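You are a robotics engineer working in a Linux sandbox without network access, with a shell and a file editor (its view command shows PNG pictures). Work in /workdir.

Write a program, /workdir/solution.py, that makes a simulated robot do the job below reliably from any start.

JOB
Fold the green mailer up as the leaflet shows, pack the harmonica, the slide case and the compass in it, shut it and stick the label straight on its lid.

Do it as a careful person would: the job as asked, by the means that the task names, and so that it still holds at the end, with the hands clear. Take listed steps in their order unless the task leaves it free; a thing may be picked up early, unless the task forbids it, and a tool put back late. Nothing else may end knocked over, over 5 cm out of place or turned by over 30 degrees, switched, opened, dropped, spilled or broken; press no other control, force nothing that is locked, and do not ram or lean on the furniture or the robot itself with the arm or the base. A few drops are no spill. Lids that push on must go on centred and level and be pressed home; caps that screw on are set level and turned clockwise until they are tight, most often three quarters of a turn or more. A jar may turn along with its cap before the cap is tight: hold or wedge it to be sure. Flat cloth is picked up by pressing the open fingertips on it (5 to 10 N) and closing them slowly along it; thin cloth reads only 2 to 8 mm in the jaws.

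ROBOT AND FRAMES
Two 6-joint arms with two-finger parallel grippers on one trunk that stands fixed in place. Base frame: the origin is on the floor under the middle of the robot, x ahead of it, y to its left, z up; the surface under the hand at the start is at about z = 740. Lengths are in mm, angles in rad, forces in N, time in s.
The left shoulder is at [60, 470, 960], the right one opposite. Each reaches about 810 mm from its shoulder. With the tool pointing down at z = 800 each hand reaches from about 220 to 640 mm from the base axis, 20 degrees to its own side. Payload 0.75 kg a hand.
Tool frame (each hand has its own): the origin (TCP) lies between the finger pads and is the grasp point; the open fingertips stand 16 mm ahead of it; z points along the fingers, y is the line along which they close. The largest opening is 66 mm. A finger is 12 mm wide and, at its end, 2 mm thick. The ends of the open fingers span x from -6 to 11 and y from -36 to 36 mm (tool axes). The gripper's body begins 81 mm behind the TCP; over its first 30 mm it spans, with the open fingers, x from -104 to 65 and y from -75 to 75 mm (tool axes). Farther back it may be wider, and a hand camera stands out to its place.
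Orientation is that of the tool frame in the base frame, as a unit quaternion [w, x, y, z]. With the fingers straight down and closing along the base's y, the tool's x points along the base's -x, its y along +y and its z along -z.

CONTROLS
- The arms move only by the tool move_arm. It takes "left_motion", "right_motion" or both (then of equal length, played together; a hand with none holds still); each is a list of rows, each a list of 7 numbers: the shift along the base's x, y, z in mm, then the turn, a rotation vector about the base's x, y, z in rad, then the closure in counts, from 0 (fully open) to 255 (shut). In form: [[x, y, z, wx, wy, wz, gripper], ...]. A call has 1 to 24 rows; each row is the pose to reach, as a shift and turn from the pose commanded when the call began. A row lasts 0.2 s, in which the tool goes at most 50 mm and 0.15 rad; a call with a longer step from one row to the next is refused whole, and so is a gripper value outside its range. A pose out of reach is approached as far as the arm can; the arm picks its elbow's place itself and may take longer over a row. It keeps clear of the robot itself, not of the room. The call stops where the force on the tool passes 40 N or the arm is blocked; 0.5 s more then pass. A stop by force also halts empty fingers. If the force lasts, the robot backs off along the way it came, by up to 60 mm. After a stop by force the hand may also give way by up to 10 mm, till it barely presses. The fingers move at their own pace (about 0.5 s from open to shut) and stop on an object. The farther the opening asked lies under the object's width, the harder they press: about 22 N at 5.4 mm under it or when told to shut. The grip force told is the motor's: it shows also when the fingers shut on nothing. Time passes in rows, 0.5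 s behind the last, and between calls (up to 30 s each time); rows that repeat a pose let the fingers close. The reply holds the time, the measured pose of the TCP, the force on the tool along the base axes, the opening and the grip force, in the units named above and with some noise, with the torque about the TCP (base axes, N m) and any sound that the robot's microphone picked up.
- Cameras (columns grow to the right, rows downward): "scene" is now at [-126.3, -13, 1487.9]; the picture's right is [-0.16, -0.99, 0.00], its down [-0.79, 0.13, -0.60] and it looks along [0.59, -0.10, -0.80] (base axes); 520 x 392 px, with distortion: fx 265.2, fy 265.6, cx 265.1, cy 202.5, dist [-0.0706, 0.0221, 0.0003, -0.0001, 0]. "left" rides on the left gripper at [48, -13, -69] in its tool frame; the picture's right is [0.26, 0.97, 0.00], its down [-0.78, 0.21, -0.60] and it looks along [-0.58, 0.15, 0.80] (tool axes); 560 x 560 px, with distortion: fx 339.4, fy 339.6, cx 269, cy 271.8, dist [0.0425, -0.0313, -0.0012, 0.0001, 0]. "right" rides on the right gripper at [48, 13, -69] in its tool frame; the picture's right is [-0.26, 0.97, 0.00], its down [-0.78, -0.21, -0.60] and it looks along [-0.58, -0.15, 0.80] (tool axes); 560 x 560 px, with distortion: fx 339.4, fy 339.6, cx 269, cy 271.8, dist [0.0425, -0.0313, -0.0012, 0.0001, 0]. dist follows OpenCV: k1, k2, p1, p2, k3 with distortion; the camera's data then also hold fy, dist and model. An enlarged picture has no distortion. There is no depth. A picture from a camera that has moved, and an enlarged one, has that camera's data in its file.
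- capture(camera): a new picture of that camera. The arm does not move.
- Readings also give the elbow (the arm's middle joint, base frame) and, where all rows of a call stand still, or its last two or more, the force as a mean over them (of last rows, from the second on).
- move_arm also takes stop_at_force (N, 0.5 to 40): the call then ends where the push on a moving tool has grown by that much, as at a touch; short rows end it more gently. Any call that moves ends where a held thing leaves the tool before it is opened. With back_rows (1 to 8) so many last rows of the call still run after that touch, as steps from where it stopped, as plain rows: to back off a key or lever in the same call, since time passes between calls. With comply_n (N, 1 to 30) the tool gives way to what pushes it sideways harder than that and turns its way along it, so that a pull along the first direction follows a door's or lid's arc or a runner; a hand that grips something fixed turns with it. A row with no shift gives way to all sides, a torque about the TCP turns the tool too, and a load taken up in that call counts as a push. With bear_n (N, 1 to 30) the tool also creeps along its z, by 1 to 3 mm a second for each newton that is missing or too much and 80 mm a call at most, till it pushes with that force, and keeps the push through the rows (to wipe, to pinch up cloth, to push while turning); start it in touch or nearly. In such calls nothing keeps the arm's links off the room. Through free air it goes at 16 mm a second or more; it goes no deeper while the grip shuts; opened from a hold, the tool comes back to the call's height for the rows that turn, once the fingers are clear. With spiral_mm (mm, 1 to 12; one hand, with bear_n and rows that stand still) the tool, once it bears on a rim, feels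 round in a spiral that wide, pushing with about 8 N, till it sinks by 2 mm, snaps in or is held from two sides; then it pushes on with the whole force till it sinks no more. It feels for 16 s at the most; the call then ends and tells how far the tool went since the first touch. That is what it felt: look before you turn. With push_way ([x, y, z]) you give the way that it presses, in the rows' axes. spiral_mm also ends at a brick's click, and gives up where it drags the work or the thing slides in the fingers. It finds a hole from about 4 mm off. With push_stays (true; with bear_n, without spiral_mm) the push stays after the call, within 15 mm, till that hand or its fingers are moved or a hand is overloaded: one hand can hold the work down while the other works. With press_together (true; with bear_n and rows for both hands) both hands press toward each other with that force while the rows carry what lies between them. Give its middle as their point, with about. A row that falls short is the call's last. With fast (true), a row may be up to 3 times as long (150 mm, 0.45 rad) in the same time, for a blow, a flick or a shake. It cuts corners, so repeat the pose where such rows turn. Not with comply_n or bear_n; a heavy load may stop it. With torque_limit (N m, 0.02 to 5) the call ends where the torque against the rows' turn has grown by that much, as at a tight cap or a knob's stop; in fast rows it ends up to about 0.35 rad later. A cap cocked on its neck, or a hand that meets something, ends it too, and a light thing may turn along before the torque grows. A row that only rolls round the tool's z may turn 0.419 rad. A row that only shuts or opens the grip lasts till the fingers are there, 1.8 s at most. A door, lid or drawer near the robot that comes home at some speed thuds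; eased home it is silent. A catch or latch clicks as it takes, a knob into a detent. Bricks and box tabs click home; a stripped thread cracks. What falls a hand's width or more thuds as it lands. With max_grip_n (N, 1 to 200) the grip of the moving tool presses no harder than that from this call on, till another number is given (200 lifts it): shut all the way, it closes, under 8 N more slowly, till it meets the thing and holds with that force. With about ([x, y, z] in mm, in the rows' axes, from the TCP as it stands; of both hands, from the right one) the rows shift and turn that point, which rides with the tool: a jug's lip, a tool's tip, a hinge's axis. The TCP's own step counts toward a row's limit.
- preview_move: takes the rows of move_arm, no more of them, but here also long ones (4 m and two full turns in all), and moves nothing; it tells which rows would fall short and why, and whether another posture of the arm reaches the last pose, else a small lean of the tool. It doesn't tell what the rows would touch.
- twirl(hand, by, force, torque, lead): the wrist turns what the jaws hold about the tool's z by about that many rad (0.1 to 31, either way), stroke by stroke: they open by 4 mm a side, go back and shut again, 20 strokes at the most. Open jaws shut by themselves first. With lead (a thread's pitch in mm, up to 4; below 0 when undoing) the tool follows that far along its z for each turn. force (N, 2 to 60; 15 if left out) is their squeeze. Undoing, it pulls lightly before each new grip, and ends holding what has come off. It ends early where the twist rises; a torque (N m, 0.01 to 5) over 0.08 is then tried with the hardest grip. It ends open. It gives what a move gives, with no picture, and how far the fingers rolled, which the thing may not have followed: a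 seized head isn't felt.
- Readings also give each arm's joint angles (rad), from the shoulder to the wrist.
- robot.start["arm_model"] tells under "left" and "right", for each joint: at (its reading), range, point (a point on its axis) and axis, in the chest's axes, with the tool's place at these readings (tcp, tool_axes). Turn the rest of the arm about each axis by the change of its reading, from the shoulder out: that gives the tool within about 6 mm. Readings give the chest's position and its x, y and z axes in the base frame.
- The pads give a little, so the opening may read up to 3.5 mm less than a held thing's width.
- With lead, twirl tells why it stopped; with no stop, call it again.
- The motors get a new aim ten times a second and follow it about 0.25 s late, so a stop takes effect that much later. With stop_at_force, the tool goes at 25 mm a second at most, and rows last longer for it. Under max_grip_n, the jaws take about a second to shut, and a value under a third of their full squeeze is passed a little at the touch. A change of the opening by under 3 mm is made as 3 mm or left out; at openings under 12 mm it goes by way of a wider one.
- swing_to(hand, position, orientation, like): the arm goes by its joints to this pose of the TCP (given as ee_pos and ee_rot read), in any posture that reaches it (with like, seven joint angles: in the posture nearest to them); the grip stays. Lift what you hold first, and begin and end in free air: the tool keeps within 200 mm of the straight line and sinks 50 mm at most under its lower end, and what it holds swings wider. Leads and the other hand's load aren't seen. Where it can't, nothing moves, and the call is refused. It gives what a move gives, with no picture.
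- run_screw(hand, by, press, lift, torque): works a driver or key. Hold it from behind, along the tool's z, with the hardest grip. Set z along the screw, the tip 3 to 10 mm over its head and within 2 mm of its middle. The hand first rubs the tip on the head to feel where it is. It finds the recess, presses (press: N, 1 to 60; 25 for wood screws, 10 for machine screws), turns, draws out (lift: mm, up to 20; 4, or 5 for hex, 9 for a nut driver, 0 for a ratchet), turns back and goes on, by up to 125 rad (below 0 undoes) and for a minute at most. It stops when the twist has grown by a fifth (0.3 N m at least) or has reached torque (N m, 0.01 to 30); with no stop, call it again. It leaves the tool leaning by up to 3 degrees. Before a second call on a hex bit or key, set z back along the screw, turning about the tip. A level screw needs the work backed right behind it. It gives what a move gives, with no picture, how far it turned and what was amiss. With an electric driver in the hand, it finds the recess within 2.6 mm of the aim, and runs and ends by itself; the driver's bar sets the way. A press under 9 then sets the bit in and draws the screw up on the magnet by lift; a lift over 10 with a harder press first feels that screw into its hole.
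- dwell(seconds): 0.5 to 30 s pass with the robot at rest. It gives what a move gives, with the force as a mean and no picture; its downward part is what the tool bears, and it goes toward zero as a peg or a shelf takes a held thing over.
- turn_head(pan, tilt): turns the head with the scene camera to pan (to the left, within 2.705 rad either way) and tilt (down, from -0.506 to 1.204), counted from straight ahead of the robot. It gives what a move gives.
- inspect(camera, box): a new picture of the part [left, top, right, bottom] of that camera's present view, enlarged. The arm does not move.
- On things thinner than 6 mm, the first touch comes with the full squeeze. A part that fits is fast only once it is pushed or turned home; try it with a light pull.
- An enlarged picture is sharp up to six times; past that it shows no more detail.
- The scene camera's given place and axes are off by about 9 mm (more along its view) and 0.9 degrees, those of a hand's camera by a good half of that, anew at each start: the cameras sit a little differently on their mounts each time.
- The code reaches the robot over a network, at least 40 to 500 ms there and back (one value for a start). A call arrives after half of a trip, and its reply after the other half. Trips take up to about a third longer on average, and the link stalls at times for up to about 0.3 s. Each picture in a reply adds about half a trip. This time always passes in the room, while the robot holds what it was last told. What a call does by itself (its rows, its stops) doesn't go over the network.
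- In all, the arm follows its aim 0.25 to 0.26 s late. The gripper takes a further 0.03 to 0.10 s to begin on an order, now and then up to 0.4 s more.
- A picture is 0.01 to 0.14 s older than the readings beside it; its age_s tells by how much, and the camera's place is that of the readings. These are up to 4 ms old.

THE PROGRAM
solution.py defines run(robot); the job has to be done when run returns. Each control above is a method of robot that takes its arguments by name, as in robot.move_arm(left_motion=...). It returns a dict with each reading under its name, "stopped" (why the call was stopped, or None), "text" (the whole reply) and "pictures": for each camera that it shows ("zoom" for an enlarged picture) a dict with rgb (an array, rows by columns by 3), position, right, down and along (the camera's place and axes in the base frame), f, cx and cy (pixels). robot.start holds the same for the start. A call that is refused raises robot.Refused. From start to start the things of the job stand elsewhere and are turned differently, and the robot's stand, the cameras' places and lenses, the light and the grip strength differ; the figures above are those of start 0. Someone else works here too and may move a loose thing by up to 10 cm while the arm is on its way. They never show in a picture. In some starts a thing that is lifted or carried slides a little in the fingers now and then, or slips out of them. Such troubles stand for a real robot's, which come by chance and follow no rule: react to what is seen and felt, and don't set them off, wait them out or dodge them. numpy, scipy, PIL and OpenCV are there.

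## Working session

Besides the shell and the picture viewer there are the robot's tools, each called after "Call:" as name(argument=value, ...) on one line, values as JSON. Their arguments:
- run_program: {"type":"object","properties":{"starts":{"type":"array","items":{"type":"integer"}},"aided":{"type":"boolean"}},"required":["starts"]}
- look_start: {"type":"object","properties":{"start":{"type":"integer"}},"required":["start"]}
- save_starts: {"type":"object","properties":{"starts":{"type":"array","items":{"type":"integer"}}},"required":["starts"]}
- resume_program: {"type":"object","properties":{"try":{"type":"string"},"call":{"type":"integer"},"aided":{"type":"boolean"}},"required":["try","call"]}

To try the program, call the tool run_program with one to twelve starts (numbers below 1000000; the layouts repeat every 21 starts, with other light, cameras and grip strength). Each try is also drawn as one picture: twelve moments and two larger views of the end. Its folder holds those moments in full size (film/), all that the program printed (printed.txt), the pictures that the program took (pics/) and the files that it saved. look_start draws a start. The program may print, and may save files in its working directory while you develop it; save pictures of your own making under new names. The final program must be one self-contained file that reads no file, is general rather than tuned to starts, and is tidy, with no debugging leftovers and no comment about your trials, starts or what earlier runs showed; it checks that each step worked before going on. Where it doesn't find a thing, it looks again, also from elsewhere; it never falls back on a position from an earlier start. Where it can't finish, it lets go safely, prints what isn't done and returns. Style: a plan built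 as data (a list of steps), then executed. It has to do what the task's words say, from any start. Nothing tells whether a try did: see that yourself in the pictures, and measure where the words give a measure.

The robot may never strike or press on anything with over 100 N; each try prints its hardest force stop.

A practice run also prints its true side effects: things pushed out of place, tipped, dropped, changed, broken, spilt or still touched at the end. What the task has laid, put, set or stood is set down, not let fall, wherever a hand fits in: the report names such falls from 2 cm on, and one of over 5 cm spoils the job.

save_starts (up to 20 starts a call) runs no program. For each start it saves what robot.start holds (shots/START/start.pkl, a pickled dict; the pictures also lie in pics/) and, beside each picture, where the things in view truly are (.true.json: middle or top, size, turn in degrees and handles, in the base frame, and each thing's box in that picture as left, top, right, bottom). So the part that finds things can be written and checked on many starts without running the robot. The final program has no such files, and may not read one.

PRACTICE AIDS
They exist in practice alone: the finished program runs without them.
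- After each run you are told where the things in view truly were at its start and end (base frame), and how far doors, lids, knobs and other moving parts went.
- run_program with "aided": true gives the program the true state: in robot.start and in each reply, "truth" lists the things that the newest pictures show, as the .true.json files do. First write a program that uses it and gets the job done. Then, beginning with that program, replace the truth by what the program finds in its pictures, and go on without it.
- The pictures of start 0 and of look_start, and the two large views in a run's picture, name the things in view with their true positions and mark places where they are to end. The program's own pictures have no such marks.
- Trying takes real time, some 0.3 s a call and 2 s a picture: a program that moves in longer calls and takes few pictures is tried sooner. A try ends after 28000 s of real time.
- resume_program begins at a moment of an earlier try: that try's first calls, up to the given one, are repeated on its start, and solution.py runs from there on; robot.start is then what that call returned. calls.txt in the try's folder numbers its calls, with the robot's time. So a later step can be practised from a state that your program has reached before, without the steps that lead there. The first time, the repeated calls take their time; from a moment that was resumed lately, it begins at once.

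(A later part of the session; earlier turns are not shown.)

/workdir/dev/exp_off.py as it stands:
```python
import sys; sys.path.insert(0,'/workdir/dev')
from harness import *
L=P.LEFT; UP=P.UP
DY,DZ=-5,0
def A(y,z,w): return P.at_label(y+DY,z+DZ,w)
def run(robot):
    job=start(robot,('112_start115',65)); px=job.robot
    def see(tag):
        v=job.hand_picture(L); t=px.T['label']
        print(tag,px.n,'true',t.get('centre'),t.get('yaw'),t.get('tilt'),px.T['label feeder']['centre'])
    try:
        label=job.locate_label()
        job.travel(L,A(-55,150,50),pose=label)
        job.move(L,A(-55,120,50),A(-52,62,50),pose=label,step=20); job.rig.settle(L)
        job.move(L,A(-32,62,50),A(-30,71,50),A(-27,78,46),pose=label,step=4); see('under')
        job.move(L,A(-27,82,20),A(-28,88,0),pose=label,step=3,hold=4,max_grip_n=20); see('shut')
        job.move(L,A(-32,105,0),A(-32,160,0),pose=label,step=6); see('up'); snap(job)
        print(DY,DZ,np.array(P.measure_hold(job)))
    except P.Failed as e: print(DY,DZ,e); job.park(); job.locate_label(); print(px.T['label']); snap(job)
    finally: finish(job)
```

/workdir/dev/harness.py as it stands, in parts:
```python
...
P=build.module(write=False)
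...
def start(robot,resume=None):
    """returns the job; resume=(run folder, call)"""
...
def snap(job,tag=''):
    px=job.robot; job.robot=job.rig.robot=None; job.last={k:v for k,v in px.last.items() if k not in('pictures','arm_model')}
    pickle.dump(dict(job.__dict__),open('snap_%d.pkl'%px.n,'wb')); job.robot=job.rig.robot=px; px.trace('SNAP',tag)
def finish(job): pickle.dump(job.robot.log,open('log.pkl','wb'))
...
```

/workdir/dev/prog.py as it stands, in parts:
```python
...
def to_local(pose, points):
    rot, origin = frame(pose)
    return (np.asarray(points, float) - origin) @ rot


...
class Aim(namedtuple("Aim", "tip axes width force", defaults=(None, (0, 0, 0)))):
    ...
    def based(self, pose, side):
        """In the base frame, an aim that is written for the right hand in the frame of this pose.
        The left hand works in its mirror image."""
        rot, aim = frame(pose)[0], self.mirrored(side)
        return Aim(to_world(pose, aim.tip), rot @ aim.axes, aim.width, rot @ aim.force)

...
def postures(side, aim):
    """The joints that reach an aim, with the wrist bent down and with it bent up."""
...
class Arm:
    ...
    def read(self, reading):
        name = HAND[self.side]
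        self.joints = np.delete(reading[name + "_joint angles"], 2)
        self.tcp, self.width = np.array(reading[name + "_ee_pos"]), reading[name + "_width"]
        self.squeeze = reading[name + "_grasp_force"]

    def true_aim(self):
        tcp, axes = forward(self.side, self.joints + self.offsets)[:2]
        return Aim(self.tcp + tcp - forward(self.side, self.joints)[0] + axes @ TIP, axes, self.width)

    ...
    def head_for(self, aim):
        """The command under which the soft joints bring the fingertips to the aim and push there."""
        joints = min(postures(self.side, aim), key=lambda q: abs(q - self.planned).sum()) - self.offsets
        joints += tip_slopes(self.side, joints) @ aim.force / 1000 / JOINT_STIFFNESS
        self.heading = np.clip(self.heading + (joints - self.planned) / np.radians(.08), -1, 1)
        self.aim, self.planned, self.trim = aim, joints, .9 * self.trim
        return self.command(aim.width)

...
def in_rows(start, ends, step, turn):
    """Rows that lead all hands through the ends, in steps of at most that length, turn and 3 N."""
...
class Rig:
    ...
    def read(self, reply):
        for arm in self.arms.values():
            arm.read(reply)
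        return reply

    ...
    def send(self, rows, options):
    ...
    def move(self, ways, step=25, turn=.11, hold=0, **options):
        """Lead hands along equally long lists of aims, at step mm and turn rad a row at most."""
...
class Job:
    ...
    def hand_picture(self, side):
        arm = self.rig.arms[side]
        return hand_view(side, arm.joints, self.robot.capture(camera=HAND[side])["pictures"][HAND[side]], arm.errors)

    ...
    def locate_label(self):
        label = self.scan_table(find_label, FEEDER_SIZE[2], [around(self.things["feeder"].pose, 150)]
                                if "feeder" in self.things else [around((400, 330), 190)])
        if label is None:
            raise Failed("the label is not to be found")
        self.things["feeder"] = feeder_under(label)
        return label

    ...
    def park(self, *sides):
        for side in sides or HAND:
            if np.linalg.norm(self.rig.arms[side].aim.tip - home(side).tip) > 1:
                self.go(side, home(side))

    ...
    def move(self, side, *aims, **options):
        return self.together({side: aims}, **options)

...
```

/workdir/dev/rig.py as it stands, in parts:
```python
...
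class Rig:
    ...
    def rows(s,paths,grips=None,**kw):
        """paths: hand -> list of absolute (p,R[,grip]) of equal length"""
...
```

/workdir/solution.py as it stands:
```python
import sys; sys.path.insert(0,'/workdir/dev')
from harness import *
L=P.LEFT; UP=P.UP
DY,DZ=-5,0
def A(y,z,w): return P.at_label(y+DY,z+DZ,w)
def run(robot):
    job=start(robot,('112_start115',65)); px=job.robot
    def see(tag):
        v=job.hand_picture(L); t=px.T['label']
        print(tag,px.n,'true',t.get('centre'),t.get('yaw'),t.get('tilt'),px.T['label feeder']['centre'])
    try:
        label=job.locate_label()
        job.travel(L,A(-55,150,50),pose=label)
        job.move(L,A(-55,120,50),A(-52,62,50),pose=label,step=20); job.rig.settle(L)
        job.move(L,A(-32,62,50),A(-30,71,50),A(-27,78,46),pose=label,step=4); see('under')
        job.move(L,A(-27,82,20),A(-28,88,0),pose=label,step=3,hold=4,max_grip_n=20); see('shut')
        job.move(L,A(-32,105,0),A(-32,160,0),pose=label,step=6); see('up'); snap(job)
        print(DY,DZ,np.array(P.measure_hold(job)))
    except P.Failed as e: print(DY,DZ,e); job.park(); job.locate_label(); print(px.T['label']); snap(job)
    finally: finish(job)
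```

Call:
resume_program(try="112_start115", call=65, aided=true)

```text
start 115: the program ran to its end; ended at 87 s after 14 calls; force stops 0; side effects: ml label is still touched; picture: runs/114_start115/film.png
truly, at the start (base frame, mm): green mailer middle [373.0, 12.0, 741.0], turned -66.0 degrees; harmonica middle [580.0, -503.0, 757.0], turned -156.0 degrees; green mailer inside top [376.0, 14.0, 743.0], turned -66.0 degrees; slide case middle [539.0, -336.0, 756.0], turned -155.0 degrees; compass middle [531.0, -430.0, 756.0], turned -179.0 degrees; label middle [452.0, 373.0, 815.0], turned -104.0 degrees; green mailer front wall middle [295.0, -23.0, 741.0], turned to 0.0 degrees (shut 90.0, open 0.0); green mailer back wall middle [451.0, 47.0, 741.0], turned to -0.0 degrees (shut 90.0, open 0.0); green mailer left outer wall middle [320.0, 128.0, 741.0], turned to -0.0 degrees (shut 90.0, open 0.0); green mailer left front ear middle [247.0, 86.0, 741.0], turned to -0.0 degrees (shut 90.0, open 0.0); green mailer left back ear middle [400.0, 156.0, 741.0], turned to 0.0 degrees (shut 90.0, open 0.0); green mailer left wall top middle [307.0, 158.0, 741.0], turned to 0.0 degrees (shut 90.0, open 0.0); green mailer right outer wall middle [425.0, -104.0, 741.0], turned to -0.0 degrees (shut 90.0, open 0.0); green mailer left inner wall middle [294.0, 187.0, 741.0], turned to 0.0 degrees (shut 90.0, open 0.0); green mailer right front ear middle [345.0, -132.0, 741.0], turned to -0.0 degrees (shut 90.0, open 0.0); green mailer right back ear middle [499.0, -62.0, 741.0], turned to 0.0 degrees (shut 90.0, open 0.0)
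truly, at the end (base frame, mm): green mailer middle [373.0, 12.0, 741.0], turned -66.0 degrees; harmonica middle [580.0, -503.0, 757.0], turned -156.0 degrees; green mailer inside top [376.0, 14.0, 743.0], turned -66.0 degrees; slide case middle [539.0, -336.0, 756.0], turned -155.0 degrees; compass middle [531.0, -430.0, 756.0], turned -179.0 degrees; label middle [341.0, -3.0, 975.0], turned -91.0 degrees; green mailer front wall middle [295.0, -23.0, 741.0], turned to 0.0 degrees (shut 90.0, open 0.0); green mailer left front ear middle [247.0, 86.0, 741.0], turned to -0.0 degrees (shut 90.0, open 0.0); green mailer right front ear middle [345.0, -132.0, 741.0], turned to -0.0 degrees (shut 90.0, open 0.0); green mailer left outer wall middle [320.0, 128.0, 741.0], turned to -0.0 degrees (shut 90.0, open 0.0); green mailer left wall top middle [307.0, 158.0, 741.0], turned to 0.0 degrees (shut 90.0, open 0.0); green mailer right outer wall middle [425.0, -104.0, 741.0], turned to -0.0 degrees (shut 90.0, open 0.0); green mailer back wall middle [451.0, 47.0, 741.0], turned to -0.0 degrees (shut 90.0, open 0.0); green mailer left inner wall middle [294.0, 187.0, 741.0], turned to 0.0 degrees (shut 90.0, open 0.0); green mailer right wall top middle [439.0, -134.0, 741.0], turned to 0.0 degrees (shut 90.0, open 0.0); green mailer left back ear middle [400.0, 156.0, 741.0], turned to 0.0 degrees (shut 90.0, open 0.0)
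truly, parts that move: green mailer front wall turns from 90 (shut) to 0 (open) degrees: 0 at the start, 0 to 0 on the way, 0 at the end; green mailer back wall turns from 90 (shut) to 0 (open) degrees: -0 at the start, -0 to -0 on the way, -0 at the end; green mailer left outer wall turns from 90 (shut) to 0 (open) degrees: -0 at the start, -0 to -0 on the way, -0 at the end; green mailer left front ear turns from 90 (shut) to 0 (open) degrees: -0 at the start, -0 to -0 on the way, -0 at the end; green mailer left back ear turns from 90 (shut) to 0 (open) degrees: 0 at the start, 0 to 0 on the way, 0 at the end; green mailer left wall top turns from 90 (shut) to 0 (open) degrees: 0 at the start, 0 to 0 on the way, 0 at the end; green mailer right outer wall turns from 90 (shut) to 0 (open) degrees: -0 at the start, -0 to -0 on the way, -0 at the end; green mailer left inner wall turns from 90 (shut) to 0 (open) degrees: 0 at the start, 0 to 0 on the way, 0 at the end
under 71 true [453.0, 373.0, 820.0] -104.0 0 [496.0, 362.0, 777.0]
shut 73 true [446.0, 375.0, 824.0] -104.0 31 [496.0, 362.0, 777.0]
up 75 true [434.0, 378.0, 868.0] -104.0 62 [496.0, 362.0, 777.0]
-5 0 [ 3.3 73.6 77.6]
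```

```bash
cd /workdir && sed -i 's/^DY,DZ=.*/DY,DZ=11,0/' solution.py
```

```text
(no output)
```

Call:
resume_program(try="112_start115", call=65, aided=true)

```text
start 115: the program ran to its end; ended at 87 s after 14 calls; force stops 0; side effects: ml label is still touched; picture: runs/115_start115/film.png
truly, at the start (base frame, mm): green mailer middle [373.0, 12.0, 741.0], turned -66.0 degrees; harmonica middle [580.0, -503.0, 757.0], turned -156.0 degrees; green mailer inside top [376.0, 14.0, 743.0], turned -66.0 degrees; slide case middle [539.0, -336.0, 756.0], turned -155.0 degrees; compass middle [531.0, -430.0, 756.0], turned -179.0 degrees; label middle [452.0, 373.0, 815.0], turned -104.0 degrees; green mailer front wall middle [295.0, -23.0, 741.0], turned to 0.0 degrees (shut 90.0, open 0.0); green mailer back wall middle [451.0, 47.0, 741.0], turned to -0.0 degrees (shut 90.0, open 0.0); green mailer left outer wall middle [320.0, 128.0, 741.0], turned to -0.0 degrees (shut 90.0, open 0.0); green mailer left front ear middle [247.0, 86.0, 741.0], turned to -0.0 degrees (shut 90.0, open 0.0); green mailer left back ear middle [400.0, 156.0, 741.0], turned to 0.0 degrees (shut 90.0, open 0.0); green mailer left wall top middle [307.0, 158.0, 741.0], turned to 0.0 degrees (shut 90.0, open 0.0); green mailer right outer wall middle [425.0, -104.0, 741.0], turned to -0.0 degrees (shut 90.0, open 0.0); green mailer left inner wall middle [294.0, 187.0, 741.0], turned to 0.0 degrees (shut 90.0, open 0.0); green mailer right front ear middle [345.0, -132.0, 741.0], turned to -0.0 degrees (shut 90.0, open 0.0); green mailer right back ear middle [499.0, -62.0, 741.0], turned to 0.0 degrees (shut 90.0, open 0.0)
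truly, at the end (base frame, mm): green mailer middle [373.0, 12.0, 741.0], turned -66.0 degrees; harmonica middle [580.0, -503.0, 757.0], turned -156.0 degrees; green mailer inside top [376.0, 14.0, 743.0], turned -66.0 degrees; slide case middle [539.0, -336.0, 756.0], turned -155.0 degrees; compass middle [531.0, -430.0, 756.0], turned -179.0 degrees; label middle [322.0, -3.0, 975.0], turned -89.0 degrees; green mailer front wall middle [295.0, -23.0, 741.0], turned to 0.0 degrees (shut 90.0, open 0.0); green mailer left front ear middle [247.0, 86.0, 741.0], turned to -0.0 degrees (shut 90.0, open 0.0); green mailer right front ear middle [345.0, -132.0, 741.0], turned to -0.0 degrees (shut 90.0, open 0.0); green mailer left outer wall middle [320.0, 128.0, 741.0], turned to -0.0 degrees (shut 90.0, open 0.0); green mailer left wall top middle [307.0, 158.0, 741.0], turned to 0.0 degrees (shut 90.0, open 0.0); green mailer right outer wall middle [425.0, -104.0, 741.0], turned to -0.0 degrees (shut 90.0, open 0.0); green mailer back wall middle [451.0, 47.0, 741.0], turned to -0.0 degrees (shut 90.0, open 0.0); green mailer left inner wall middle [294.0, 187.0, 741.0], turned to 0.0 degrees (shut 90.0, open 0.0); green mailer left back ear middle [400.0, 156.0, 741.0], turned to 0.0 degrees (shut 90.0, open 0.0); green mailer right wall top middle [439.0, -134.0, 741.0], turned to 0.0 degrees (shut 90.0, open 0.0)
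truly, parts that move: green mailer front wall turns from 90 (shut) to 0 (open) degrees: 0 at the start, 0 to 0 on the way, 0 at the end; green mailer back wall turns from 90 (shut) to 0 (open) degrees: -0 at the start, -0 to -0 on the way, -0 at the end; green mailer left outer wall turns from 90 (shut) to 0 (open) degrees: -0 at the start, -0 to -0 on the way, -0 at the end; green mailer left front ear turns from 90 (shut) to 0 (open) degrees: -0 at the start, -0 to -0 on the way, -0 at the end; green mailer left back ear turns from 90 (shut) to 0 (open) degrees: 0 at the start, 0 to 0 on the way, 0 at the end; green mailer left wall top turns from 90 (shut) to 0 (open) degrees: 0 at the start, 0 to 0 on the way, 0 at the end; green mailer right outer wall turns from 90 (shut) to 0 (open) degrees: -0 at the start, -0 to -0 on the way, -0 at the end; green mailer left inner wall turns from 90 (shut) to 0 (open) degrees: 0 at the start, 0 to 0 on the way, 0 at the end
under 71 true [456.0, 372.0, 825.0] -104.0 0 [496.0, 362.0, 777.0]
shut 73 true [454.0, 373.0, 830.0] -104.0 19 [496.0, 362.0, 777.0]
up 75 true [440.0, 376.0, 884.0] -104.0 61 [496.0, 362.0, 777.0]
11 0 [ 3.8 54.5 78.9]
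```

```bash
cd /workdir && cat > dev/exp_drop.py <<'E'
import sys; sys.path.insert(0,'/workdir/dev')
from harness import *
L=P.LEFT; UP=P.UP; A=P.at_label
def run(robot):
    job=start(robot,('114_start115',75)); px=job.robot
    def see(tag):
        v=job.hand_picture(L); t=px.T['label']
        print(tag,px.n,'true',t.get('centre'),t.get('yaw'),t.get('tilt'),px.T['label feeder']['centre'])
    try:
        label=np.array([449,376.9,np.radians(-103.9)])
        job.move(L,A(-37,160,14),pose=label,hold=3,max_grip_n=200); see('open')
        job.move(L,A(-55,160,50),pose=label); see('back')
        job.park(); label=job.locate_label(); print(label,px.T['label']); snap(job)
    finally: finish(job)
E
cp dev/exp_drop.py solution.py
```

```text
(no output)
```

Call:
resume_program(try="114_start115", call=75, aided=true)

```text
start 115: the program ran to its end; ended at 91 s after 11 calls; force stops 0; side effects: ml label is still touched; picture: runs/116_start115/film.png
truly, at the start (base frame, mm): green mailer middle [373.0, 12.0, 741.0], turned -66.0 degrees; harmonica middle [580.0, -503.0, 757.0], turned -156.0 degrees; green mailer inside top [376.0, 14.0, 743.0], turned -66.0 degrees; slide case middle [539.0, -336.0, 756.0], turned -155.0 degrees; compass middle [531.0, -430.0, 756.0], turned -179.0 degrees; label middle [452.0, 373.0, 815.0], turned -104.0 degrees; green mailer front wall middle [295.0, -23.0, 741.0], turned to 0.0 degrees (shut 90.0, open 0.0); green mailer back wall middle [451.0, 47.0, 741.0], turned to -0.0 degrees (shut 90.0, open 0.0); green mailer left outer wall middle [320.0, 128.0, 741.0], turned to -0.0 degrees (shut 90.0, open 0.0); green mailer left front ear middle [247.0, 86.0, 741.0], turned to -0.0 degrees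 (shut 90.0, open 0.0); green mailer left back ear middle [400.0, 156.0, 741.0], turned to 0.0 degrees (shut 90.0, open 0.0); green mailer left wall top middle [307.0, 158.0, 741.0], turned to 0.0 degrees (shut 90.0, open 0.0); green mailer right outer wall middle [425.0, -104.0, 741.0], turned to -0.0 degrees (shut 90.0, open 0.0); green mailer left inner wall middle [294.0, 187.0, 741.0], turned to 0.0 degrees (shut 90.0, open 0.0); green mailer right front ear middle [345.0, -132.0, 741.0], turned to -0.0 degrees (shut 90.0, open 0.0); green mailer right back ear middle [499.0, -62.0, 741.0], turned to 0.0 degrees (shut 90.0, open 0.0)
truly, at the end (base frame, mm): green mailer middle [373.0, 12.0, 741.0], turned -66.0 degrees; harmonica middle [580.0, -503.0, 757.0], turned -156.0 degrees; green mailer inside top [376.0, 14.0, 743.0], turned -66.0 degrees; slide case middle [539.0, -336.0, 756.0], turned -155.0 degrees; compass middle [531.0, -430.0, 756.0], turned -179.0 degrees; label middle [293.0, 406.0, 967.0], turned -42.0 degrees; label feeder middle [496.0, 362.0, 777.0], turned -104.0 degrees; green mailer left inner wall middle [294.0, 187.0, 741.0], turned to 0.0 degrees (shut 90.0, open 0.0); keepsake board middle [550.0, -423.0, 744.0], turned -159.0 degrees; green mailer left wall top middle [307.0, 158.0, 741.0], turned to 0.0 degrees (shut 90.0, open 0.0); green mailer left back ear middle [400.0, 156.0, 741.0], turned to 0.0 degrees (shut 90.0, open 0.0); green mailer left outer wall middle [320.0, 128.0, 741.0], turned to -0.0 degrees (shut 90.0, open 0.0); green mailer right front ear middle [345.0, -132.0, 741.0], turned to -0.0 degrees (shut 90.0, open 0.0); green mailer left lid wing middle [483.0, 181.0, 741.0], turned to 0.0 degrees (shut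 90.0, open 0.0); green mailer right inner wall middle [452.0, -163.0, 741.0], turned to 0.0 degrees (shut 90.0, open 0.0); green mailer right wall top middle [439.0, -134.0, 741.0], turned to 0.0 degrees (shut 90.0, open 0.0)
truly, parts that move: green mailer front wall turns from 90 (shut) to 0 (open) degrees: 0 at the start, 0 to 0 on the way, 0 at the end; green mailer back wall turns from 90 (shut) to 0 (open) degrees: -0 at the start, -0 to -0 on the way, -0 at the end; green mailer left outer wall turns from 90 (shut) to 0 (open) degrees: -0 at the start, -0 to -0 on the way, -0 at the end; green mailer left front ear turns from 90 (shut) to 0 (open) degrees: -0 at the start, -0 to -0 on the way, -0 at the end; green mailer left back ear turns from 90 (shut) to 0 (open) degrees: 0 at the start, 0 to 0 on the way, 0 at the end; green mailer left wall top turns from 90 (shut) to 0 (open) degrees: 0 at the start, 0 to 0 on the way, 0 at the end; green mailer right outer wall turns from 90 (shut) to 0 (open) degrees: -0 at the start, -0 to -0 on the way, -0 at the end; green mailer left inner wall turns from 90 (shut) to 0 (open) degrees: 0 at the start, 0 to 0 on the way, 0 at the end
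open 77 true [436.0, 375.0, 873.0] -107.0 54 [496.0, 362.0, 777.0]
back 79 true [407.0, 382.0, 866.0] -122.0 80 [496.0, 362.0, 777.0]
[533.5  -2.   -3.1] {'name': 'label', 'centre': [293.0, 406.0, 967.0], 'size': [50.0, 76.0, 0.0], 'yaw': -56.0, 'tilt': 90, 'foot_top_z': [928.0, 1007.0], 'n': 86}
```

```bash
cd /workdir && cp dev/exp_off.py solution.py && sed -i 's/^DY,DZ=.*/DY,DZ=-8,0/' solution.py
```

```text
(no output)
```

Call:
resume_program(try="112_start115", call=65, aided=true)

```text
start 115: the program ran to its end; ended at 87 s after 14 calls; force stops 0; side effects: ml label is still touched; picture: runs/117_start115/film.png
truly, at the start (base frame, mm): green mailer middle [373.0, 12.0, 741.0], turned -66.0 degrees; harmonica middle [580.0, -503.0, 757.0], turned -156.0 degrees; green mailer inside top [376.0, 14.0, 743.0], turned -66.0 degrees; slide case middle [539.0, -336.0, 756.0], turned -155.0 degrees; compass middle [531.0, -430.0, 756.0], turned -179.0 degrees; label middle [452.0, 373.0, 815.0], turned -104.0 degrees; green mailer front wall middle [295.0, -23.0, 741.0], turned to 0.0 degrees (shut 90.0, open 0.0); green mailer back wall middle [451.0, 47.0, 741.0], turned to -0.0 degrees (shut 90.0, open 0.0); green mailer left outer wall middle [320.0, 128.0, 741.0], turned to -0.0 degrees (shut 90.0, open 0.0); green mailer left front ear middle [247.0, 86.0, 741.0], turned to -0.0 degrees (shut 90.0, open 0.0); green mailer left back ear middle [400.0, 156.0, 741.0], turned to 0.0 degrees (shut 90.0, open 0.0); green mailer left wall top middle [307.0, 158.0, 741.0], turned to 0.0 degrees (shut 90.0, open 0.0); green mailer right outer wall middle [425.0, -104.0, 741.0], turned to -0.0 degrees (shut 90.0, open 0.0);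 green mailer left inner wall middle [294.0, 187.0, 741.0], turned to 0.0 degrees (shut 90.0, open 0.0); green mailer right front ear middle [345.0, -132.0, 741.0], turned to -0.0 degrees (shut 90.0, open 0.0); green mailer right back ear middle [499.0, -62.0, 741.0], turned to 0.0 degrees (shut 90.0, open 0.0)
truly, at the end (base frame, mm): green mailer middle [373.0, 12.0, 741.0], turned -66.0 degrees; harmonica middle [580.0, -503.0, 757.0], turned -156.0 degrees; green mailer inside top [376.0, 14.0, 743.0], turned -66.0 degrees; slide case middle [539.0, -336.0, 756.0], turned -155.0 degrees; compass middle [531.0, -430.0, 756.0], turned -179.0 degrees; label middle [343.0, -2.0, 975.0], turned -90.0 degrees; green mailer front wall middle [295.0, -23.0, 741.0], turned to 0.0 degrees (shut 90.0, open 0.0); green mailer left front ear middle [247.0, 86.0, 741.0], turned to -0.0 degrees (shut 90.0, open 0.0); green mailer right front ear middle [345.0, -132.0, 741.0], turned to -0.0 degrees (shut 90.0, open 0.0); green mailer left outer wall middle [320.0, 128.0, 741.0], turned to -0.0 degrees (shut 90.0, open 0.0); green mailer left wall top middle [307.0, 158.0, 741.0], turned to 0.0 degrees (shut 90.0, open 0.0); green mailer right outer wall middle [425.0, -104.0, 741.0], turned to -0.0 degrees (shut 90.0, open 0.0); green mailer back wall middle [451.0, 47.0, 741.0], turned to -0.0 degrees (shut 90.0, open 0.0); green mailer left inner wall middle [294.0, 187.0, 741.0], turned to 0.0 degrees (shut 90.0, open 0.0); green mailer right wall top middle [439.0, -134.0, 741.0], turned to 0.0 degrees (shut 90.0, open 0.0); green mailer left back ear middle [400.0, 156.0, 741.0], turned to 0.0 degrees (shut 90.0, open 0.0)
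truly, parts that move: green mailer front wall turns from 90 (shut) to 0 (open) degrees: 0 at the start, 0 to 0 on the way, 0 at the end; green mailer back wall turns from 90 (shut) to 0 (open) degrees: -0 at the start, -0 to -0 on the way, -0 at the end; green mailer left outer wall turns from 90 (shut) to 0 (open) degrees: -0 at the start, -0 to -0 on the way, -0 at the end; green mailer left front ear turns from 90 (shut) to 0 (open) degrees: -0 at the start, -0 to -0 on the way, -0 at the end; green mailer left back ear turns from 90 (shut) to 0 (open) degrees: 0 at the start, 0 to 0 on the way, 0 at the end; green mailer left wall top turns from 90 (shut) to 0 (open) degrees: 0 at the start, 0 to 0 on the way, 0 at the end; green mailer right outer wall turns from 90 (shut) to 0 (open) degrees: -0 at the start, -0 to -0 on the way, -0 at the end; green mailer left inner wall turns from 90 (shut) to 0 (open) degrees: 0 at the start, 0 to 0 on the way, 0 at the end
under 71 true [452.0, 373.0, 818.0] -104.0 0 [496.0, 362.0, 777.0]
shut 73 true [445.0, 375.0, 824.0] -104.0 34 [496.0, 362.0, 777.0]
up 75 true [431.0, 377.0, 867.0] -104.0 61 [496.0, 362.0, 777.0]
-8 0 [ 2.4 75.2 77.6]
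```

```bash
cd /workdir; cat > solution.py <<'E'
def run(robot):
    print({k:v for k,v in robot.start.items() if k.startswith('left') or k in('time','stopped','text')})
    r=robot.capture(camera='left'); print([t for t in r['truth'] if 'label' in t['name']])
E
```

```text
(no output)
```

Call:
resume_program(try="111_start115", call=634, aided=true)

```text
start 115: the program ran to its end; ended at 1223 s after 1 calls; force stops 0; side effects: none; picture: runs/118_start115/film.png
truly, at the start (base frame, mm): green mailer middle [373.0, 12.0, 741.0], turned -66.0 degrees; harmonica middle [580.0, -503.0, 757.0], turned -156.0 degrees; green mailer inside top [376.0, 14.0, 743.0], turned -66.0 degrees; slide case middle [539.0, -336.0, 756.0], turned -155.0 degrees; compass middle [531.0, -430.0, 756.0], turned -179.0 degrees; label middle [452.0, 373.0, 815.0], turned -104.0 degrees; green mailer front wall middle [295.0, -23.0, 741.0], turned to 0.0 degrees (shut 90.0, open 0.0); green mailer back wall middle [451.0, 47.0, 741.0], turned to -0.0 degrees (shut 90.0, open 0.0); green mailer left outer wall middle [320.0, 128.0, 741.0], turned to -0.0 degrees (shut 90.0, open 0.0); green mailer left front ear middle [247.0, 86.0, 741.0], turned to -0.0 degrees (shut 90.0, open 0.0); green mailer left back ear middle [400.0, 156.0, 741.0], turned to 0.0 degrees (shut 90.0, open 0.0); green mailer left wall top middle [307.0, 158.0, 741.0], turned to 0.0 degrees (shut 90.0, open 0.0); green mailer right outer wall middle [425.0, -104.0, 741.0], turned to -0.0 degrees (shut 90.0, open 0.0); green mailer left inner wall middle [294.0, 187.0, 741.0], turned to 0.0 degrees (shut 90.0, open 0.0); green mailer right front ear middle [345.0, -132.0, 741.0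], turned to -0.0 degrees (shut 90.0, open 0.0); green mailer right back ear middle [499.0, -62.0, 741.0], turned to 0.0 degrees (shut 90.0, open 0.0)
truly, at the end (base frame, mm): label middle [477.0, 368.0, 815.0], turned -107.0 degrees; label feeder middle [496.0, 362.0, 777.0], turned -104.0 degrees; green mailer left wall top middle [405.0, 105.0, 800.0], turned to 80.7 degrees (shut 90.0, open 0.0); green mailer left inner wall middle [405.0, 102.0, 772.0], turned to 98.5 degrees (shut 90.0, open 0.0); keepsake board middle [550.0, -423.0, 744.0], turned -159.0 degrees; green mailer lid middle [410.0, 10.0, 797.0], turned to 91.4 degrees (shut 90.0, open 0.0); green mailer front wall middle [353.0, 8.0, 770.0], turned to 89.3 degrees (shut 90.0, open 0.0); green mailer right wall top middle [414.0, -85.0, 799.0], turned to 93.7 degrees (shut 90.0, open 0.0)
truly, parts that move: green mailer front wall turns from 90 (shut) to 0 (open) degrees: 0 at the start, 0 to 139.9 on the way, 89.3 at the end; green mailer back wall turns from 90 (shut) to 0 (open) degrees: -0 at the start, -0 to 137.6 on the way, 91 at the end; green mailer left outer wall turns from 90 (shut) to 0 (open) degrees: -0 at the start, -0 to 90.5 on the way, 89.6 at the end; green mailer left front ear turns from 90 (shut) to 0 (open) degrees: -0 at the start, -10.5 to 149 on the way, 89.5 at the end; green mailer left back ear turns from 90 (shut) to 0 (open) degrees: 0 at the start, -1.2 to 154.1 on the way, 89.5 at the end; green mailer left wall top turns from 90 (shut) to 0 (open) degrees: 0 at the start, 0 to 98.1 on the way, 80.7 at the end; green mailer right outer wall turns from 90 (shut) to 0 (open) degrees: -0 at the start, -0 to 90.4 on the way, 89.5 at the end; green mailer left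 inner wall turns from 90 (shut) to 0 (open) degrees: 0 at the start, 0 to 105.7 on the way, 98.5 at the end
{'stopped': None, 'text': "time: 1222.2\nleft_ee_pos: [411.7, 371.6, 913.2]\nleft_ee_rot: [0.164, 0.743, 0.599, 0.248]\nleft_ft_force: [-0.7, 0.7, -4.7]\nleft_moment: [-0.11, -0.09, -0.09]\nleft_width: 0.0\nleft_grasp_force: 16.8\nleft_joint angles: [0.429, -0.105, 0.0, 2.347, -0.698, 0.459, -0.791]\nleft_elbow: [84.8, 457.8, 1264.9]\nright_ee_pos: [284.0, -434.8, 1010.5]\nright_ee_rot: [0.005, -0.021, 1.0, -0.01]\nright_ft_force: [3.2, 0.7, 0.3]\nright_moment: [0.04, -0.07, 0.03]\nright_width: 65.8\nright_grasp_force: 0.2\nright_joint angles: [0.176, -0.429, 0.0, 2.159, -0.023, 1.405, 0.138]\nright_elbow: [-10.0, -481.9, 1257.8]\nleft joints allow a turn about the tool's z of: [2.269, -3.84]\nchest position: [-0.0, -0.1, 960.1]\nchest axes: [[1.0, 0.0, 0.0], [0.0, 1.0, 0.0], [0.0, 0.0, 1.0]]\nhead pan, tilt: [0.0, 0.949]", 'time': 1222.2, 'left_ee_pos': [411.7, 371.6, 913.2], 'left_ee_rot': [0.164, 0.743, 0.599, 0.248], 'left_ft_force': [-0.7, 0.7, -4.7], 'left_moment': [-0.11, -0.09, -0.09], 'left_width': 0.0, 'left_grasp_force': 16.8, 'left_joint angles': [0.429, -0.105, 0.0, 2.347, -0.698, 0.459, -0.791], 'left_elbow': [84.8, 457.8, 1264.9], "left joints allow a turn about the tool's z of": [2.269, -3.84]}
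[{'name': 'label', 'centre': [477.0, 368.0, 815.0], 'size': [50.0, 76.0, 0.0], 'yaw': -107.0, 'tilt': 0, 'foot_top_z': [815.0, 816.0]}, {'name': 'label feeder', 'centre': [496.0, 362.0, 777.0], 'size': [120.0, 118.0, 75.0], 'yaw': -104.0, 'tilt': 0, 'foot_top_z': [740.0, 815.0]}]
```

```bash
cd /workdir; cat > solution.py <<'E'
def run(robot):
    print({k:v for k,v in robot.start.items() if k in('left_ee_pos','left_width','left_ft_force','left_grasp_force','time','stopped')})
    r=robot.capture(camera='left'); print([t for t in r['truth'] if 'label' == t['name']])
E
```

```text
(no output)
```

Call:
resume_program(try="111_start115", call=633, aided=true)

```text
start 115: the program ran to its end; ended at 1219 s after 1 calls; force stops 0; side effects: none; picture: runs/119_start115/film.png
truly, at the start (base frame, mm): green mailer middle [373.0, 12.0, 741.0], turned -66.0 degrees; harmonica middle [580.0, -503.0, 757.0], turned -156.0 degrees; green mailer inside top [376.0, 14.0, 743.0], turned -66.0 degrees; slide case middle [539.0, -336.0, 756.0], turned -155.0 degrees; compass middle [531.0, -430.0, 756.0], turned -179.0 degrees; label middle [452.0, 373.0, 815.0], turned -104.0 degrees; green mailer front wall middle [295.0, -23.0, 741.0], turned to 0.0 degrees (shut 90.0, open 0.0); green mailer back wall middle [451.0, 47.0, 741.0], turned to -0.0 degrees (shut 90.0, open 0.0); green mailer left outer wall middle [320.0, 128.0, 741.0], turned to -0.0 degrees (shut 90.0, open 0.0); green mailer left front ear middle [247.0, 86.0, 741.0], turned to -0.0 degrees (shut 90.0, open 0.0); green mailer left back ear middle [400.0, 156.0, 741.0], turned to 0.0 degrees (shut 90.0, open 0.0); green mailer left wall top middle [307.0, 158.0, 741.0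], turned to 0.0 degrees (shut 90.0, open 0.0); green mailer right outer wall middle [425.0, -104.0, 741.0], turned to -0.0 degrees (shut 90.0, open 0.0); green mailer left inner wall middle [294.0, 187.0, 741.0], turned to 0.0 degrees (shut 90.0, open 0.0); green mailer right front ear middle [345.0, -132.0, 741.0], turned to -0.0 degrees (shut 90.0, open 0.0); green mailer right back ear middle [499.0, -62.0, 741.0], turned to 0.0 degrees (shut 90.0, open 0.0)
truly, at the end (base frame, mm): label middle [477.0, 368.0, 815.0], turned -107.0 degrees; label feeder middle [496.0, 362.0, 777.0], turned -104.0 degrees; green mailer left wall top middle [405.0, 105.0, 800.0], turned to 80.7 degrees (shut 90.0, open 0.0); green mailer left outer wall middle [405.0, 109.0, 771.0], turned to 89.6 degrees (shut 90.0, open 0.0); green mailer left inner wall middle [405.0, 102.0, 772.0], turned to 98.5 degrees (shut 90.0, open 0.0); green mailer lid middle [410.0, 10.0, 797.0], turned to 91.4 degrees (shut 90.0, open 0.0); keepsake board middle [550.0, -423.0, 744.0], turned -159.0 degrees; green mailer front wall middle [353.0, 8.0, 770.0], turned to 89.3 degrees (shut 90.0, open 0.0); green mailer right wall top middle [414.0, -85.0, 799.0], turned to 93.7 degrees (shut 90.0, open 0.0)
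truly, parts that move: green mailer front wall turns from 90 (shut) to 0 (open) degrees: 0 at the start, 0 to 139.9 on the way, 89.3 at the end; green mailer back wall turns from 90 (shut) to 0 (open) degrees: -0 at the start, -0 to 137.6 on the way, 91 at the end; green mailer left outer wall turns from 90 (shut) to 0 (open) degrees: -0 at the start, -0 to 90.5 on the way, 89.6 at the end; green mailer left front ear turns from 90 (shut) to 0 (open) degrees: -0 at the start, -10.5 to 149 on the way, 89.5 at the end; green mailer left back ear turns from 90 (shut) to 0 (open) degrees: 0 at the start, -1.2 to 154.1 on the way, 89.5 at the end; green mailer left wall top turns from 90 (shut) to 0 (open) degrees: 0 at the start, 0 to 98.1 on the way, 80.7 at the end; green mailer right outer wall turns from 90 (shut) to 0 (open) degrees: -0 at the start, -0 to 90.4 on the way, 89.5 at the end; green mailer left inner wall turns from 90 (shut) to 0 (open) degrees: 0 at the start, 0 to 105.7 on the way, 98.5 at the end
{'stopped': None, 'time': 1219.0, 'left_ee_pos': [412.2, 369.4, 838.7], 'left_ft_force': [4.8, -1.2, -2.6], 'left_width': 0.0, 'left_grasp_force': 16.5}
[{'name': 'label', 'centre': [477.0, 368.0, 815.0], 'size': [50.0, 76.0, 0.0], 'yaw': -107.0, 'tilt': 0, 'foot_top_z': [815.0, 816.0]}]
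```

Call:
resume_program(try="111_start115", call=632, aided=true)

```text
start 115: the program ran to its end; ended at 1216 s after 1 calls; force stops 0; side effects: ml label is still touched; picture: runs/120_start115/film.png
truly, at the start (base frame, mm): green mailer middle [373.0, 12.0, 741.0], turned -66.0 degrees; harmonica middle [580.0, -503.0, 757.0], turned -156.0 degrees; green mailer inside top [376.0, 14.0, 743.0], turned -66.0 degrees; slide case middle [539.0, -336.0, 756.0], turned -155.0 degrees; compass middle [531.0, -430.0, 756.0], turned -179.0 degrees; label middle [452.0, 373.0, 815.0], turned -104.0 degrees; green mailer front wall middle [295.0, -23.0, 741.0], turned to 0.0 degrees (shut 90.0, open 0.0); green mailer back wall middle [451.0, 47.0, 741.0], turned to -0.0 degrees (shut 90.0, open 0.0); green mailer left outer wall middle [320.0, 128.0, 741.0], turned to -0.0 degrees (shut 90.0, open 0.0); green mailer left front ear middle [247.0, 86.0, 741.0], turned to -0.0 degrees (shut 90.0, open 0.0); green mailer left back ear middle [400.0, 156.0, 741.0], turned to 0.0 degrees (shut 90.0, open 0.0); green mailer left wall top middle [307.0, 158.0, 741.0], turned to 0.0 degrees (shut 90.0, open 0.0); green mailer right outer wall middle [425.0, -104.0, 741.0], turned to -0.0 degrees (shut 90.0, open 0.0); green mailer left inner wall middle [294.0, 187.0, 741.0], turned to 0.0 degrees (shut 90.0, open 0.0); green mailer right front ear middle [345.0, -132.0, 741.0], turned to -0.0 degrees (shut 90.0, open 0.0); green mailer right back ear middle [499.0, -62.0, 741.0], turned to 0.0 degrees (shut 90.0, open 0.0)
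truly, at the end (base frame, mm): label middle [454.0, 373.0, 822.0], turned -104.0 degrees; label feeder middle [496.0, 362.0, 777.0], turned -104.0 degrees; green mailer left wall top middle [405.0, 105.0, 800.0], turned to 80.7 degrees (shut 90.0, open 0.0); green mailer left outer wall middle [405.0, 109.0, 771.0], turned to 89.6 degrees (shut 90.0, open 0.0); green mailer left inner wall middle [405.0, 102.0, 772.0], turned to 98.5 degrees (shut 90.0, open 0.0); green mailer lid middle [410.0, 10.0, 797.0], turned to 91.4 degrees (shut 90.0, open 0.0); green mailer back wall middle [465.0, 13.0, 771.0], turned to 91.0 degrees (shut 90.0, open 0.0); keepsake board middle [550.0, -423.0, 744.0], turned -159.0 degrees; green mailer front wall middle [353.0, 8.0, 770.0], turned to 89.3 degrees (shut 90.0, open 0.0); green mailer right wall top middle [414.0, -85.0, 799.0], turned to 93.7 degrees (shut 90.0, open 0.0)
truly, parts that move: green mailer front wall turns from 90 (shut) to 0 (open) degrees: 0 at the start, 0 to 139.9 on the way, 89.3 at the end; green mailer back wall turns from 90 (shut) to 0 (open) degrees: -0 at the start, -0 to 137.6 on the way, 91 at the end; green mailer left outer wall turns from 90 (shut) to 0 (open) degrees: -0 at the start, -0 to 90.5 on the way, 89.6 at the end; green mailer left front ear turns from 90 (shut) to 0 (open) degrees: -0 at the start, -10.5 to 149 on the way, 89.5 at the end; green mailer left back ear turns from 90 (shut) to 0 (open) degrees: 0 at the start, -1.2 to 154.1 on the way, 89.5 at the end; green mailer left wall top turns from 90 (shut) to 0 (open) degrees: 0 at the start, 0 to 98.1 on the way, 80.7 at the end; green mailer right outer wall turns from 90 (shut) to 0 (open) degrees: -0 at the start, -0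 to 90.4 on the way, 89.5 at the end; green mailer left inner wall turns from 90 (shut) to 0 (open) degrees: 0 at the start, 0 to 105.7 on the way, 98.5 at the end
{'stopped': None, 'time': 1215.8, 'left_ee_pos': [432.5, 365.6, 841.6], 'left_ft_force': [-1.4, 1.0, -3.4], 'left_width': 46.0, 'left_grasp_force': 0.0}
[{'name': 'label', 'centre': [454.0, 373.0, 822.0], 'size': [50.0, 76.0, 0.0], 'yaw': -104.0, 'tilt': 0, 'foot_top_z': [815.0, 828.0]}]
```

```bash
cd /workdir && cat > dev/exp_close.py <<'E'
import sys; sys.path.insert(0,'/workdir/dev')
from harness import *
L=P.LEFT; UP=P.UP; A=P.at_label
def run(robot):
    job=start(robot,('112_start115',65)); px=job.robot; rig=job.rig; arm=rig.arms[L]
    label=np.array([449,376.9,np.radians(-103.9)])
    arm.planned=P.postures(L,A(-55,150,50).based(label,L))[0]
    for a in P.in_rows({L:A(-55,150,50).based(label,L)},[{L:A(*k).based(label,L)} for k in ((-55,120,50),(-52,62,50),(-32,62,50),(-30,71,50),(-27,78,46))],4,.1): arm.order=arm.head_for(a[L])
    rig.read(robot.start); print('tip',P.to_local(label,arm.true_aim().tip),P.to_local(label,arm.aim.tip))
    def see(tag):
        v=job.hand_picture(L); t=px.T['label']; a=arm.true_aim()
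        print(tag,px.n,'true',t.get('centre'),t.get('yaw'),t.get('tilt'),t['foot_top_z'],'lower tip',P.to_local(label,a.tip-a.axes[:,1]*np.sign(a.axes[2,1])*arm.width/2),arm.width)
    try:
        see('under')
        #BODY
        job.move(L,A(-27,82,20),A(-28,88,0),pose=label,step=3,hold=4,max_grip_n=20); see('shut')
        #END
    finally: finish(job)
E
cp dev/exp_close.py solution.py
```

```text
(no output)
```

Call:
resume_program(try="111_start115", call=632, aided=true)

```text
start 115: the program ran to its end; ended at 1220 s after 3 calls; force stops 0; side effects: ml label is still touched; picture: runs/121_start115/film.png
truly, at the start (base frame, mm): green mailer middle [373.0, 12.0, 741.0], turned -66.0 degrees; harmonica middle [580.0, -503.0, 757.0], turned -156.0 degrees; green mailer inside top [376.0, 14.0, 743.0], turned -66.0 degrees; slide case middle [539.0, -336.0, 756.0], turned -155.0 degrees; compass middle [531.0, -430.0, 756.0], turned -179.0 degrees; label middle [452.0, 373.0, 815.0], turned -104.0 degrees; green mailer front wall middle [295.0, -23.0, 741.0], turned to 0.0 degrees (shut 90.0, open 0.0); green mailer back wall middle [451.0, 47.0, 741.0], turned to -0.0 degrees (shut 90.0, open 0.0); green mailer left outer wall middle [320.0, 128.0, 741.0], turned to -0.0 degrees (shut 90.0, open 0.0); green mailer left front ear middle [247.0, 86.0, 741.0], turned to -0.0 degrees (shut 90.0, open 0.0); green mailer left back ear middle [400.0, 156.0, 741.0], turned to 0.0 degrees (shut 90.0, open 0.0); green mailer left wall top middle [307.0, 158.0, 741.0], turned to 0.0 degrees (shut 90.0, open 0.0); green mailer right outer wall middle [425.0, -104.0, 741.0], turned to -0.0 degrees (shut 90.0, open 0.0); green mailer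 left inner wall middle [294.0, 187.0, 741.0], turned to 0.0 degrees (shut 90.0, open 0.0); green mailer right front ear middle [345.0, -132.0, 741.0], turned to -0.0 degrees (shut 90.0, open 0.0); green mailer right back ear middle [499.0, -62.0, 741.0], turned to 0.0 degrees (shut 90.0, open 0.0)
truly, at the end (base frame, mm): label middle [450.0, 374.0, 827.0], turned -103.0 degrees; label feeder middle [496.0, 362.0, 777.0], turned -104.0 degrees; green mailer left wall top middle [405.0, 105.0, 800.0], turned to 80.7 degrees (shut 90.0, open 0.0); green mailer left outer wall middle [405.0, 109.0, 771.0], turned to 89.6 degrees (shut 90.0, open 0.0); green mailer left inner wall middle [405.0, 102.0, 772.0], turned to 98.5 degrees (shut 90.0, open 0.0); green mailer lid middle [410.0, 10.0, 797.0], turned to 91.4 degrees (shut 90.0, open 0.0); green mailer back wall middle [465.0, 13.0, 771.0], turned to 91.0 degrees (shut 90.0, open 0.0); keepsake board middle [550.0, -423.0, 744.0], turned -159.0 degrees; green mailer front wall middle [353.0, 8.0, 770.0], turned to 89.3 degrees (shut 90.0, open 0.0); green mailer right wall top middle [414.0, -85.0, 799.0], turned to 93.7 degrees (shut 90.0, open 0.0)
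truly, parts that move: green mailer front wall turns from 90 (shut) to 0 (open) degrees: 0 at the start, 0 to 89.3 on the way, 89.3 at the end; green mailer back wall turns from 90 (shut) to 0 (open) degrees: -0 at the start, -0 to 91 on the way, 91 at the end; green mailer left outer wall turns from 90 (shut) to 0 (open) degrees: -0 at the start, -0 to 89.6 on the way, 89.6 at the end; green mailer left front ear turns from 90 (shut) to 0 (open) degrees: -0 at the start, -0 to -0 on the way, -0 at the end; green mailer left back ear turns from 90 (shut) to 0 (open) degrees: 0 at the start, 0 to 0 on the way, 0 at the end; green mailer left wall top turns from 90 (shut) to 0 (open) degrees: 0 at the start, 0 to 80.7 on the way, 80.7 at the end; green mailer right outer wall turns from 90 (shut) to 0 (open) degrees: -0 at the start, -0 to -0 on the way, -0 at the end; green mailer left inner wall turns from 90 (shut) to 0 (open) degrees: 0 at the start, 0 to 98.5 on the way, 98.5 at the end
tip [ 0.3 -8.2 88.7] [ 0.  -7.5 90.2]
under 66 true [454.0, 373.0, 822.0] -104.0 0 [815.0, 828.0] lower tip [  0.3 -27.8  76.7] 46.0
shut 68 true [450.0, 374.0, 827.0] -103.0 3 [815.0, 840.0] lower tip [  1.6 -28.1  86.3] 0.3
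```

```bash
cd /workdir && ls runs/121_start115/pics runs/119_start115/pics runs/119_start115/film runs/120_start115/film; python3 - <<'E'
import cv2,glob,numpy as np
fs=sorted(glob.glob('/workdir/runs/121_start115/pics/*left.png'))[-2:]+sorted(glob.glob('/workdir/runs/119_start115/pics/*left.png'))[-1:]
cv2.imwrite('/workdir/pics/a.png',np.hstack([cv2.imread(f) for f in fs]))
E
```

```text
runs/119_start115/film:
00_0s.png
01_32s.png
02_67s.png
03_102s.png
04_172s.png
05_259s.png
06_373s.png
07_537s.png
08_749s.png
09_895s.png
10_1056s.png
11_1219s.png

runs/119_start115/pics:
691_left.json
691_left.png

runs/120_start115/film:
00_0s.png
01_32s.png
02_67s.png
03_102s.png
04_172s.png
05_259s.png
06_373s.png
07_537s.png
08_749s.png
09_895s.png
10_1056s.png
11_1216s.png

runs/121_start115/pics:
691_left.json
691_left.png
693_left.json
693_left.png
```

View /workdir/pics/a.png

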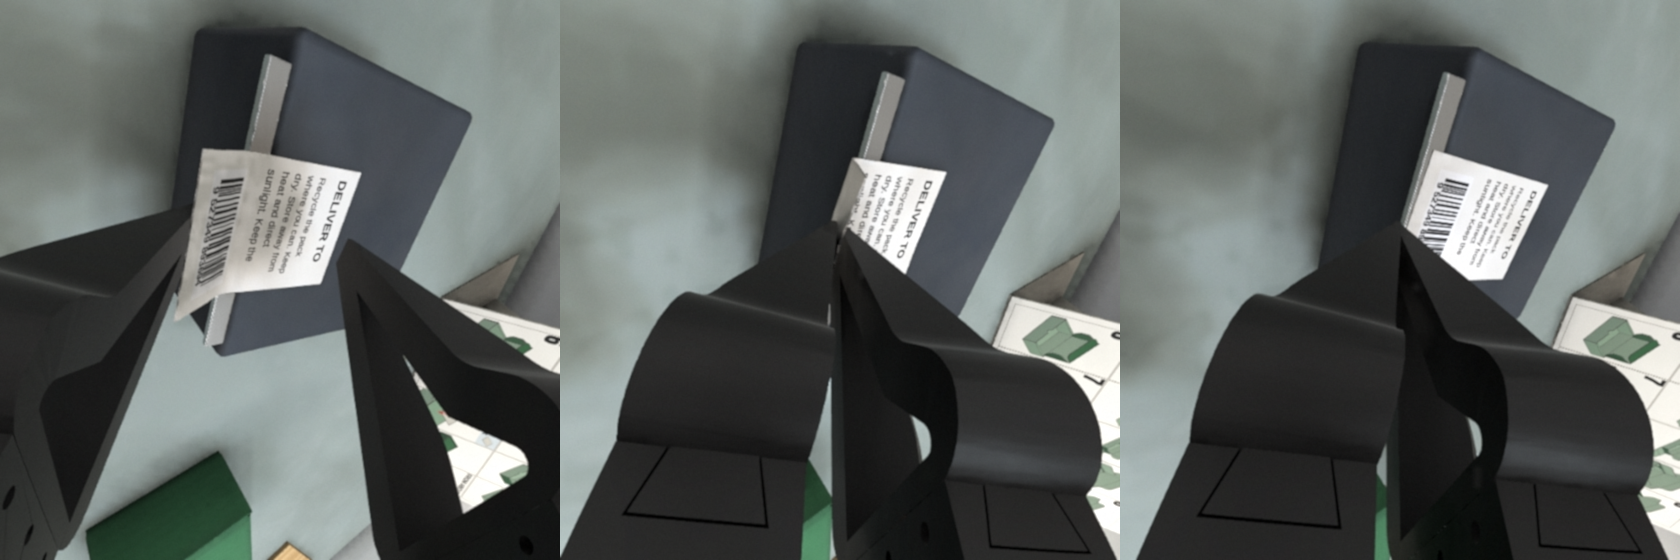

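```bash
cd /workdir && python3 - <<'E'
s=open('dev/exp_close.py').read()
s=s.replace("        see('under')\n","""        send=rig.send
        def late(rows,options):
            ws=([arm.order.width]*LAG+[r[L].width for r in rows]) if LAG>=0 else [r[L].width for r in rows][-LAG:]+[rows[-1][L].width]*9
            print([round(r[L].width) for r in rows])
            return send([{L:r[L]._replace(width=w)} for r,w in zip(rows,ws)],options)
        rig.send=late
""").replace("def run","LAG=2\ndef run")
open('dev/exp_close.py','w').write(s); open('solution.py','w').write(s)
E
```

```text
(no output)
```

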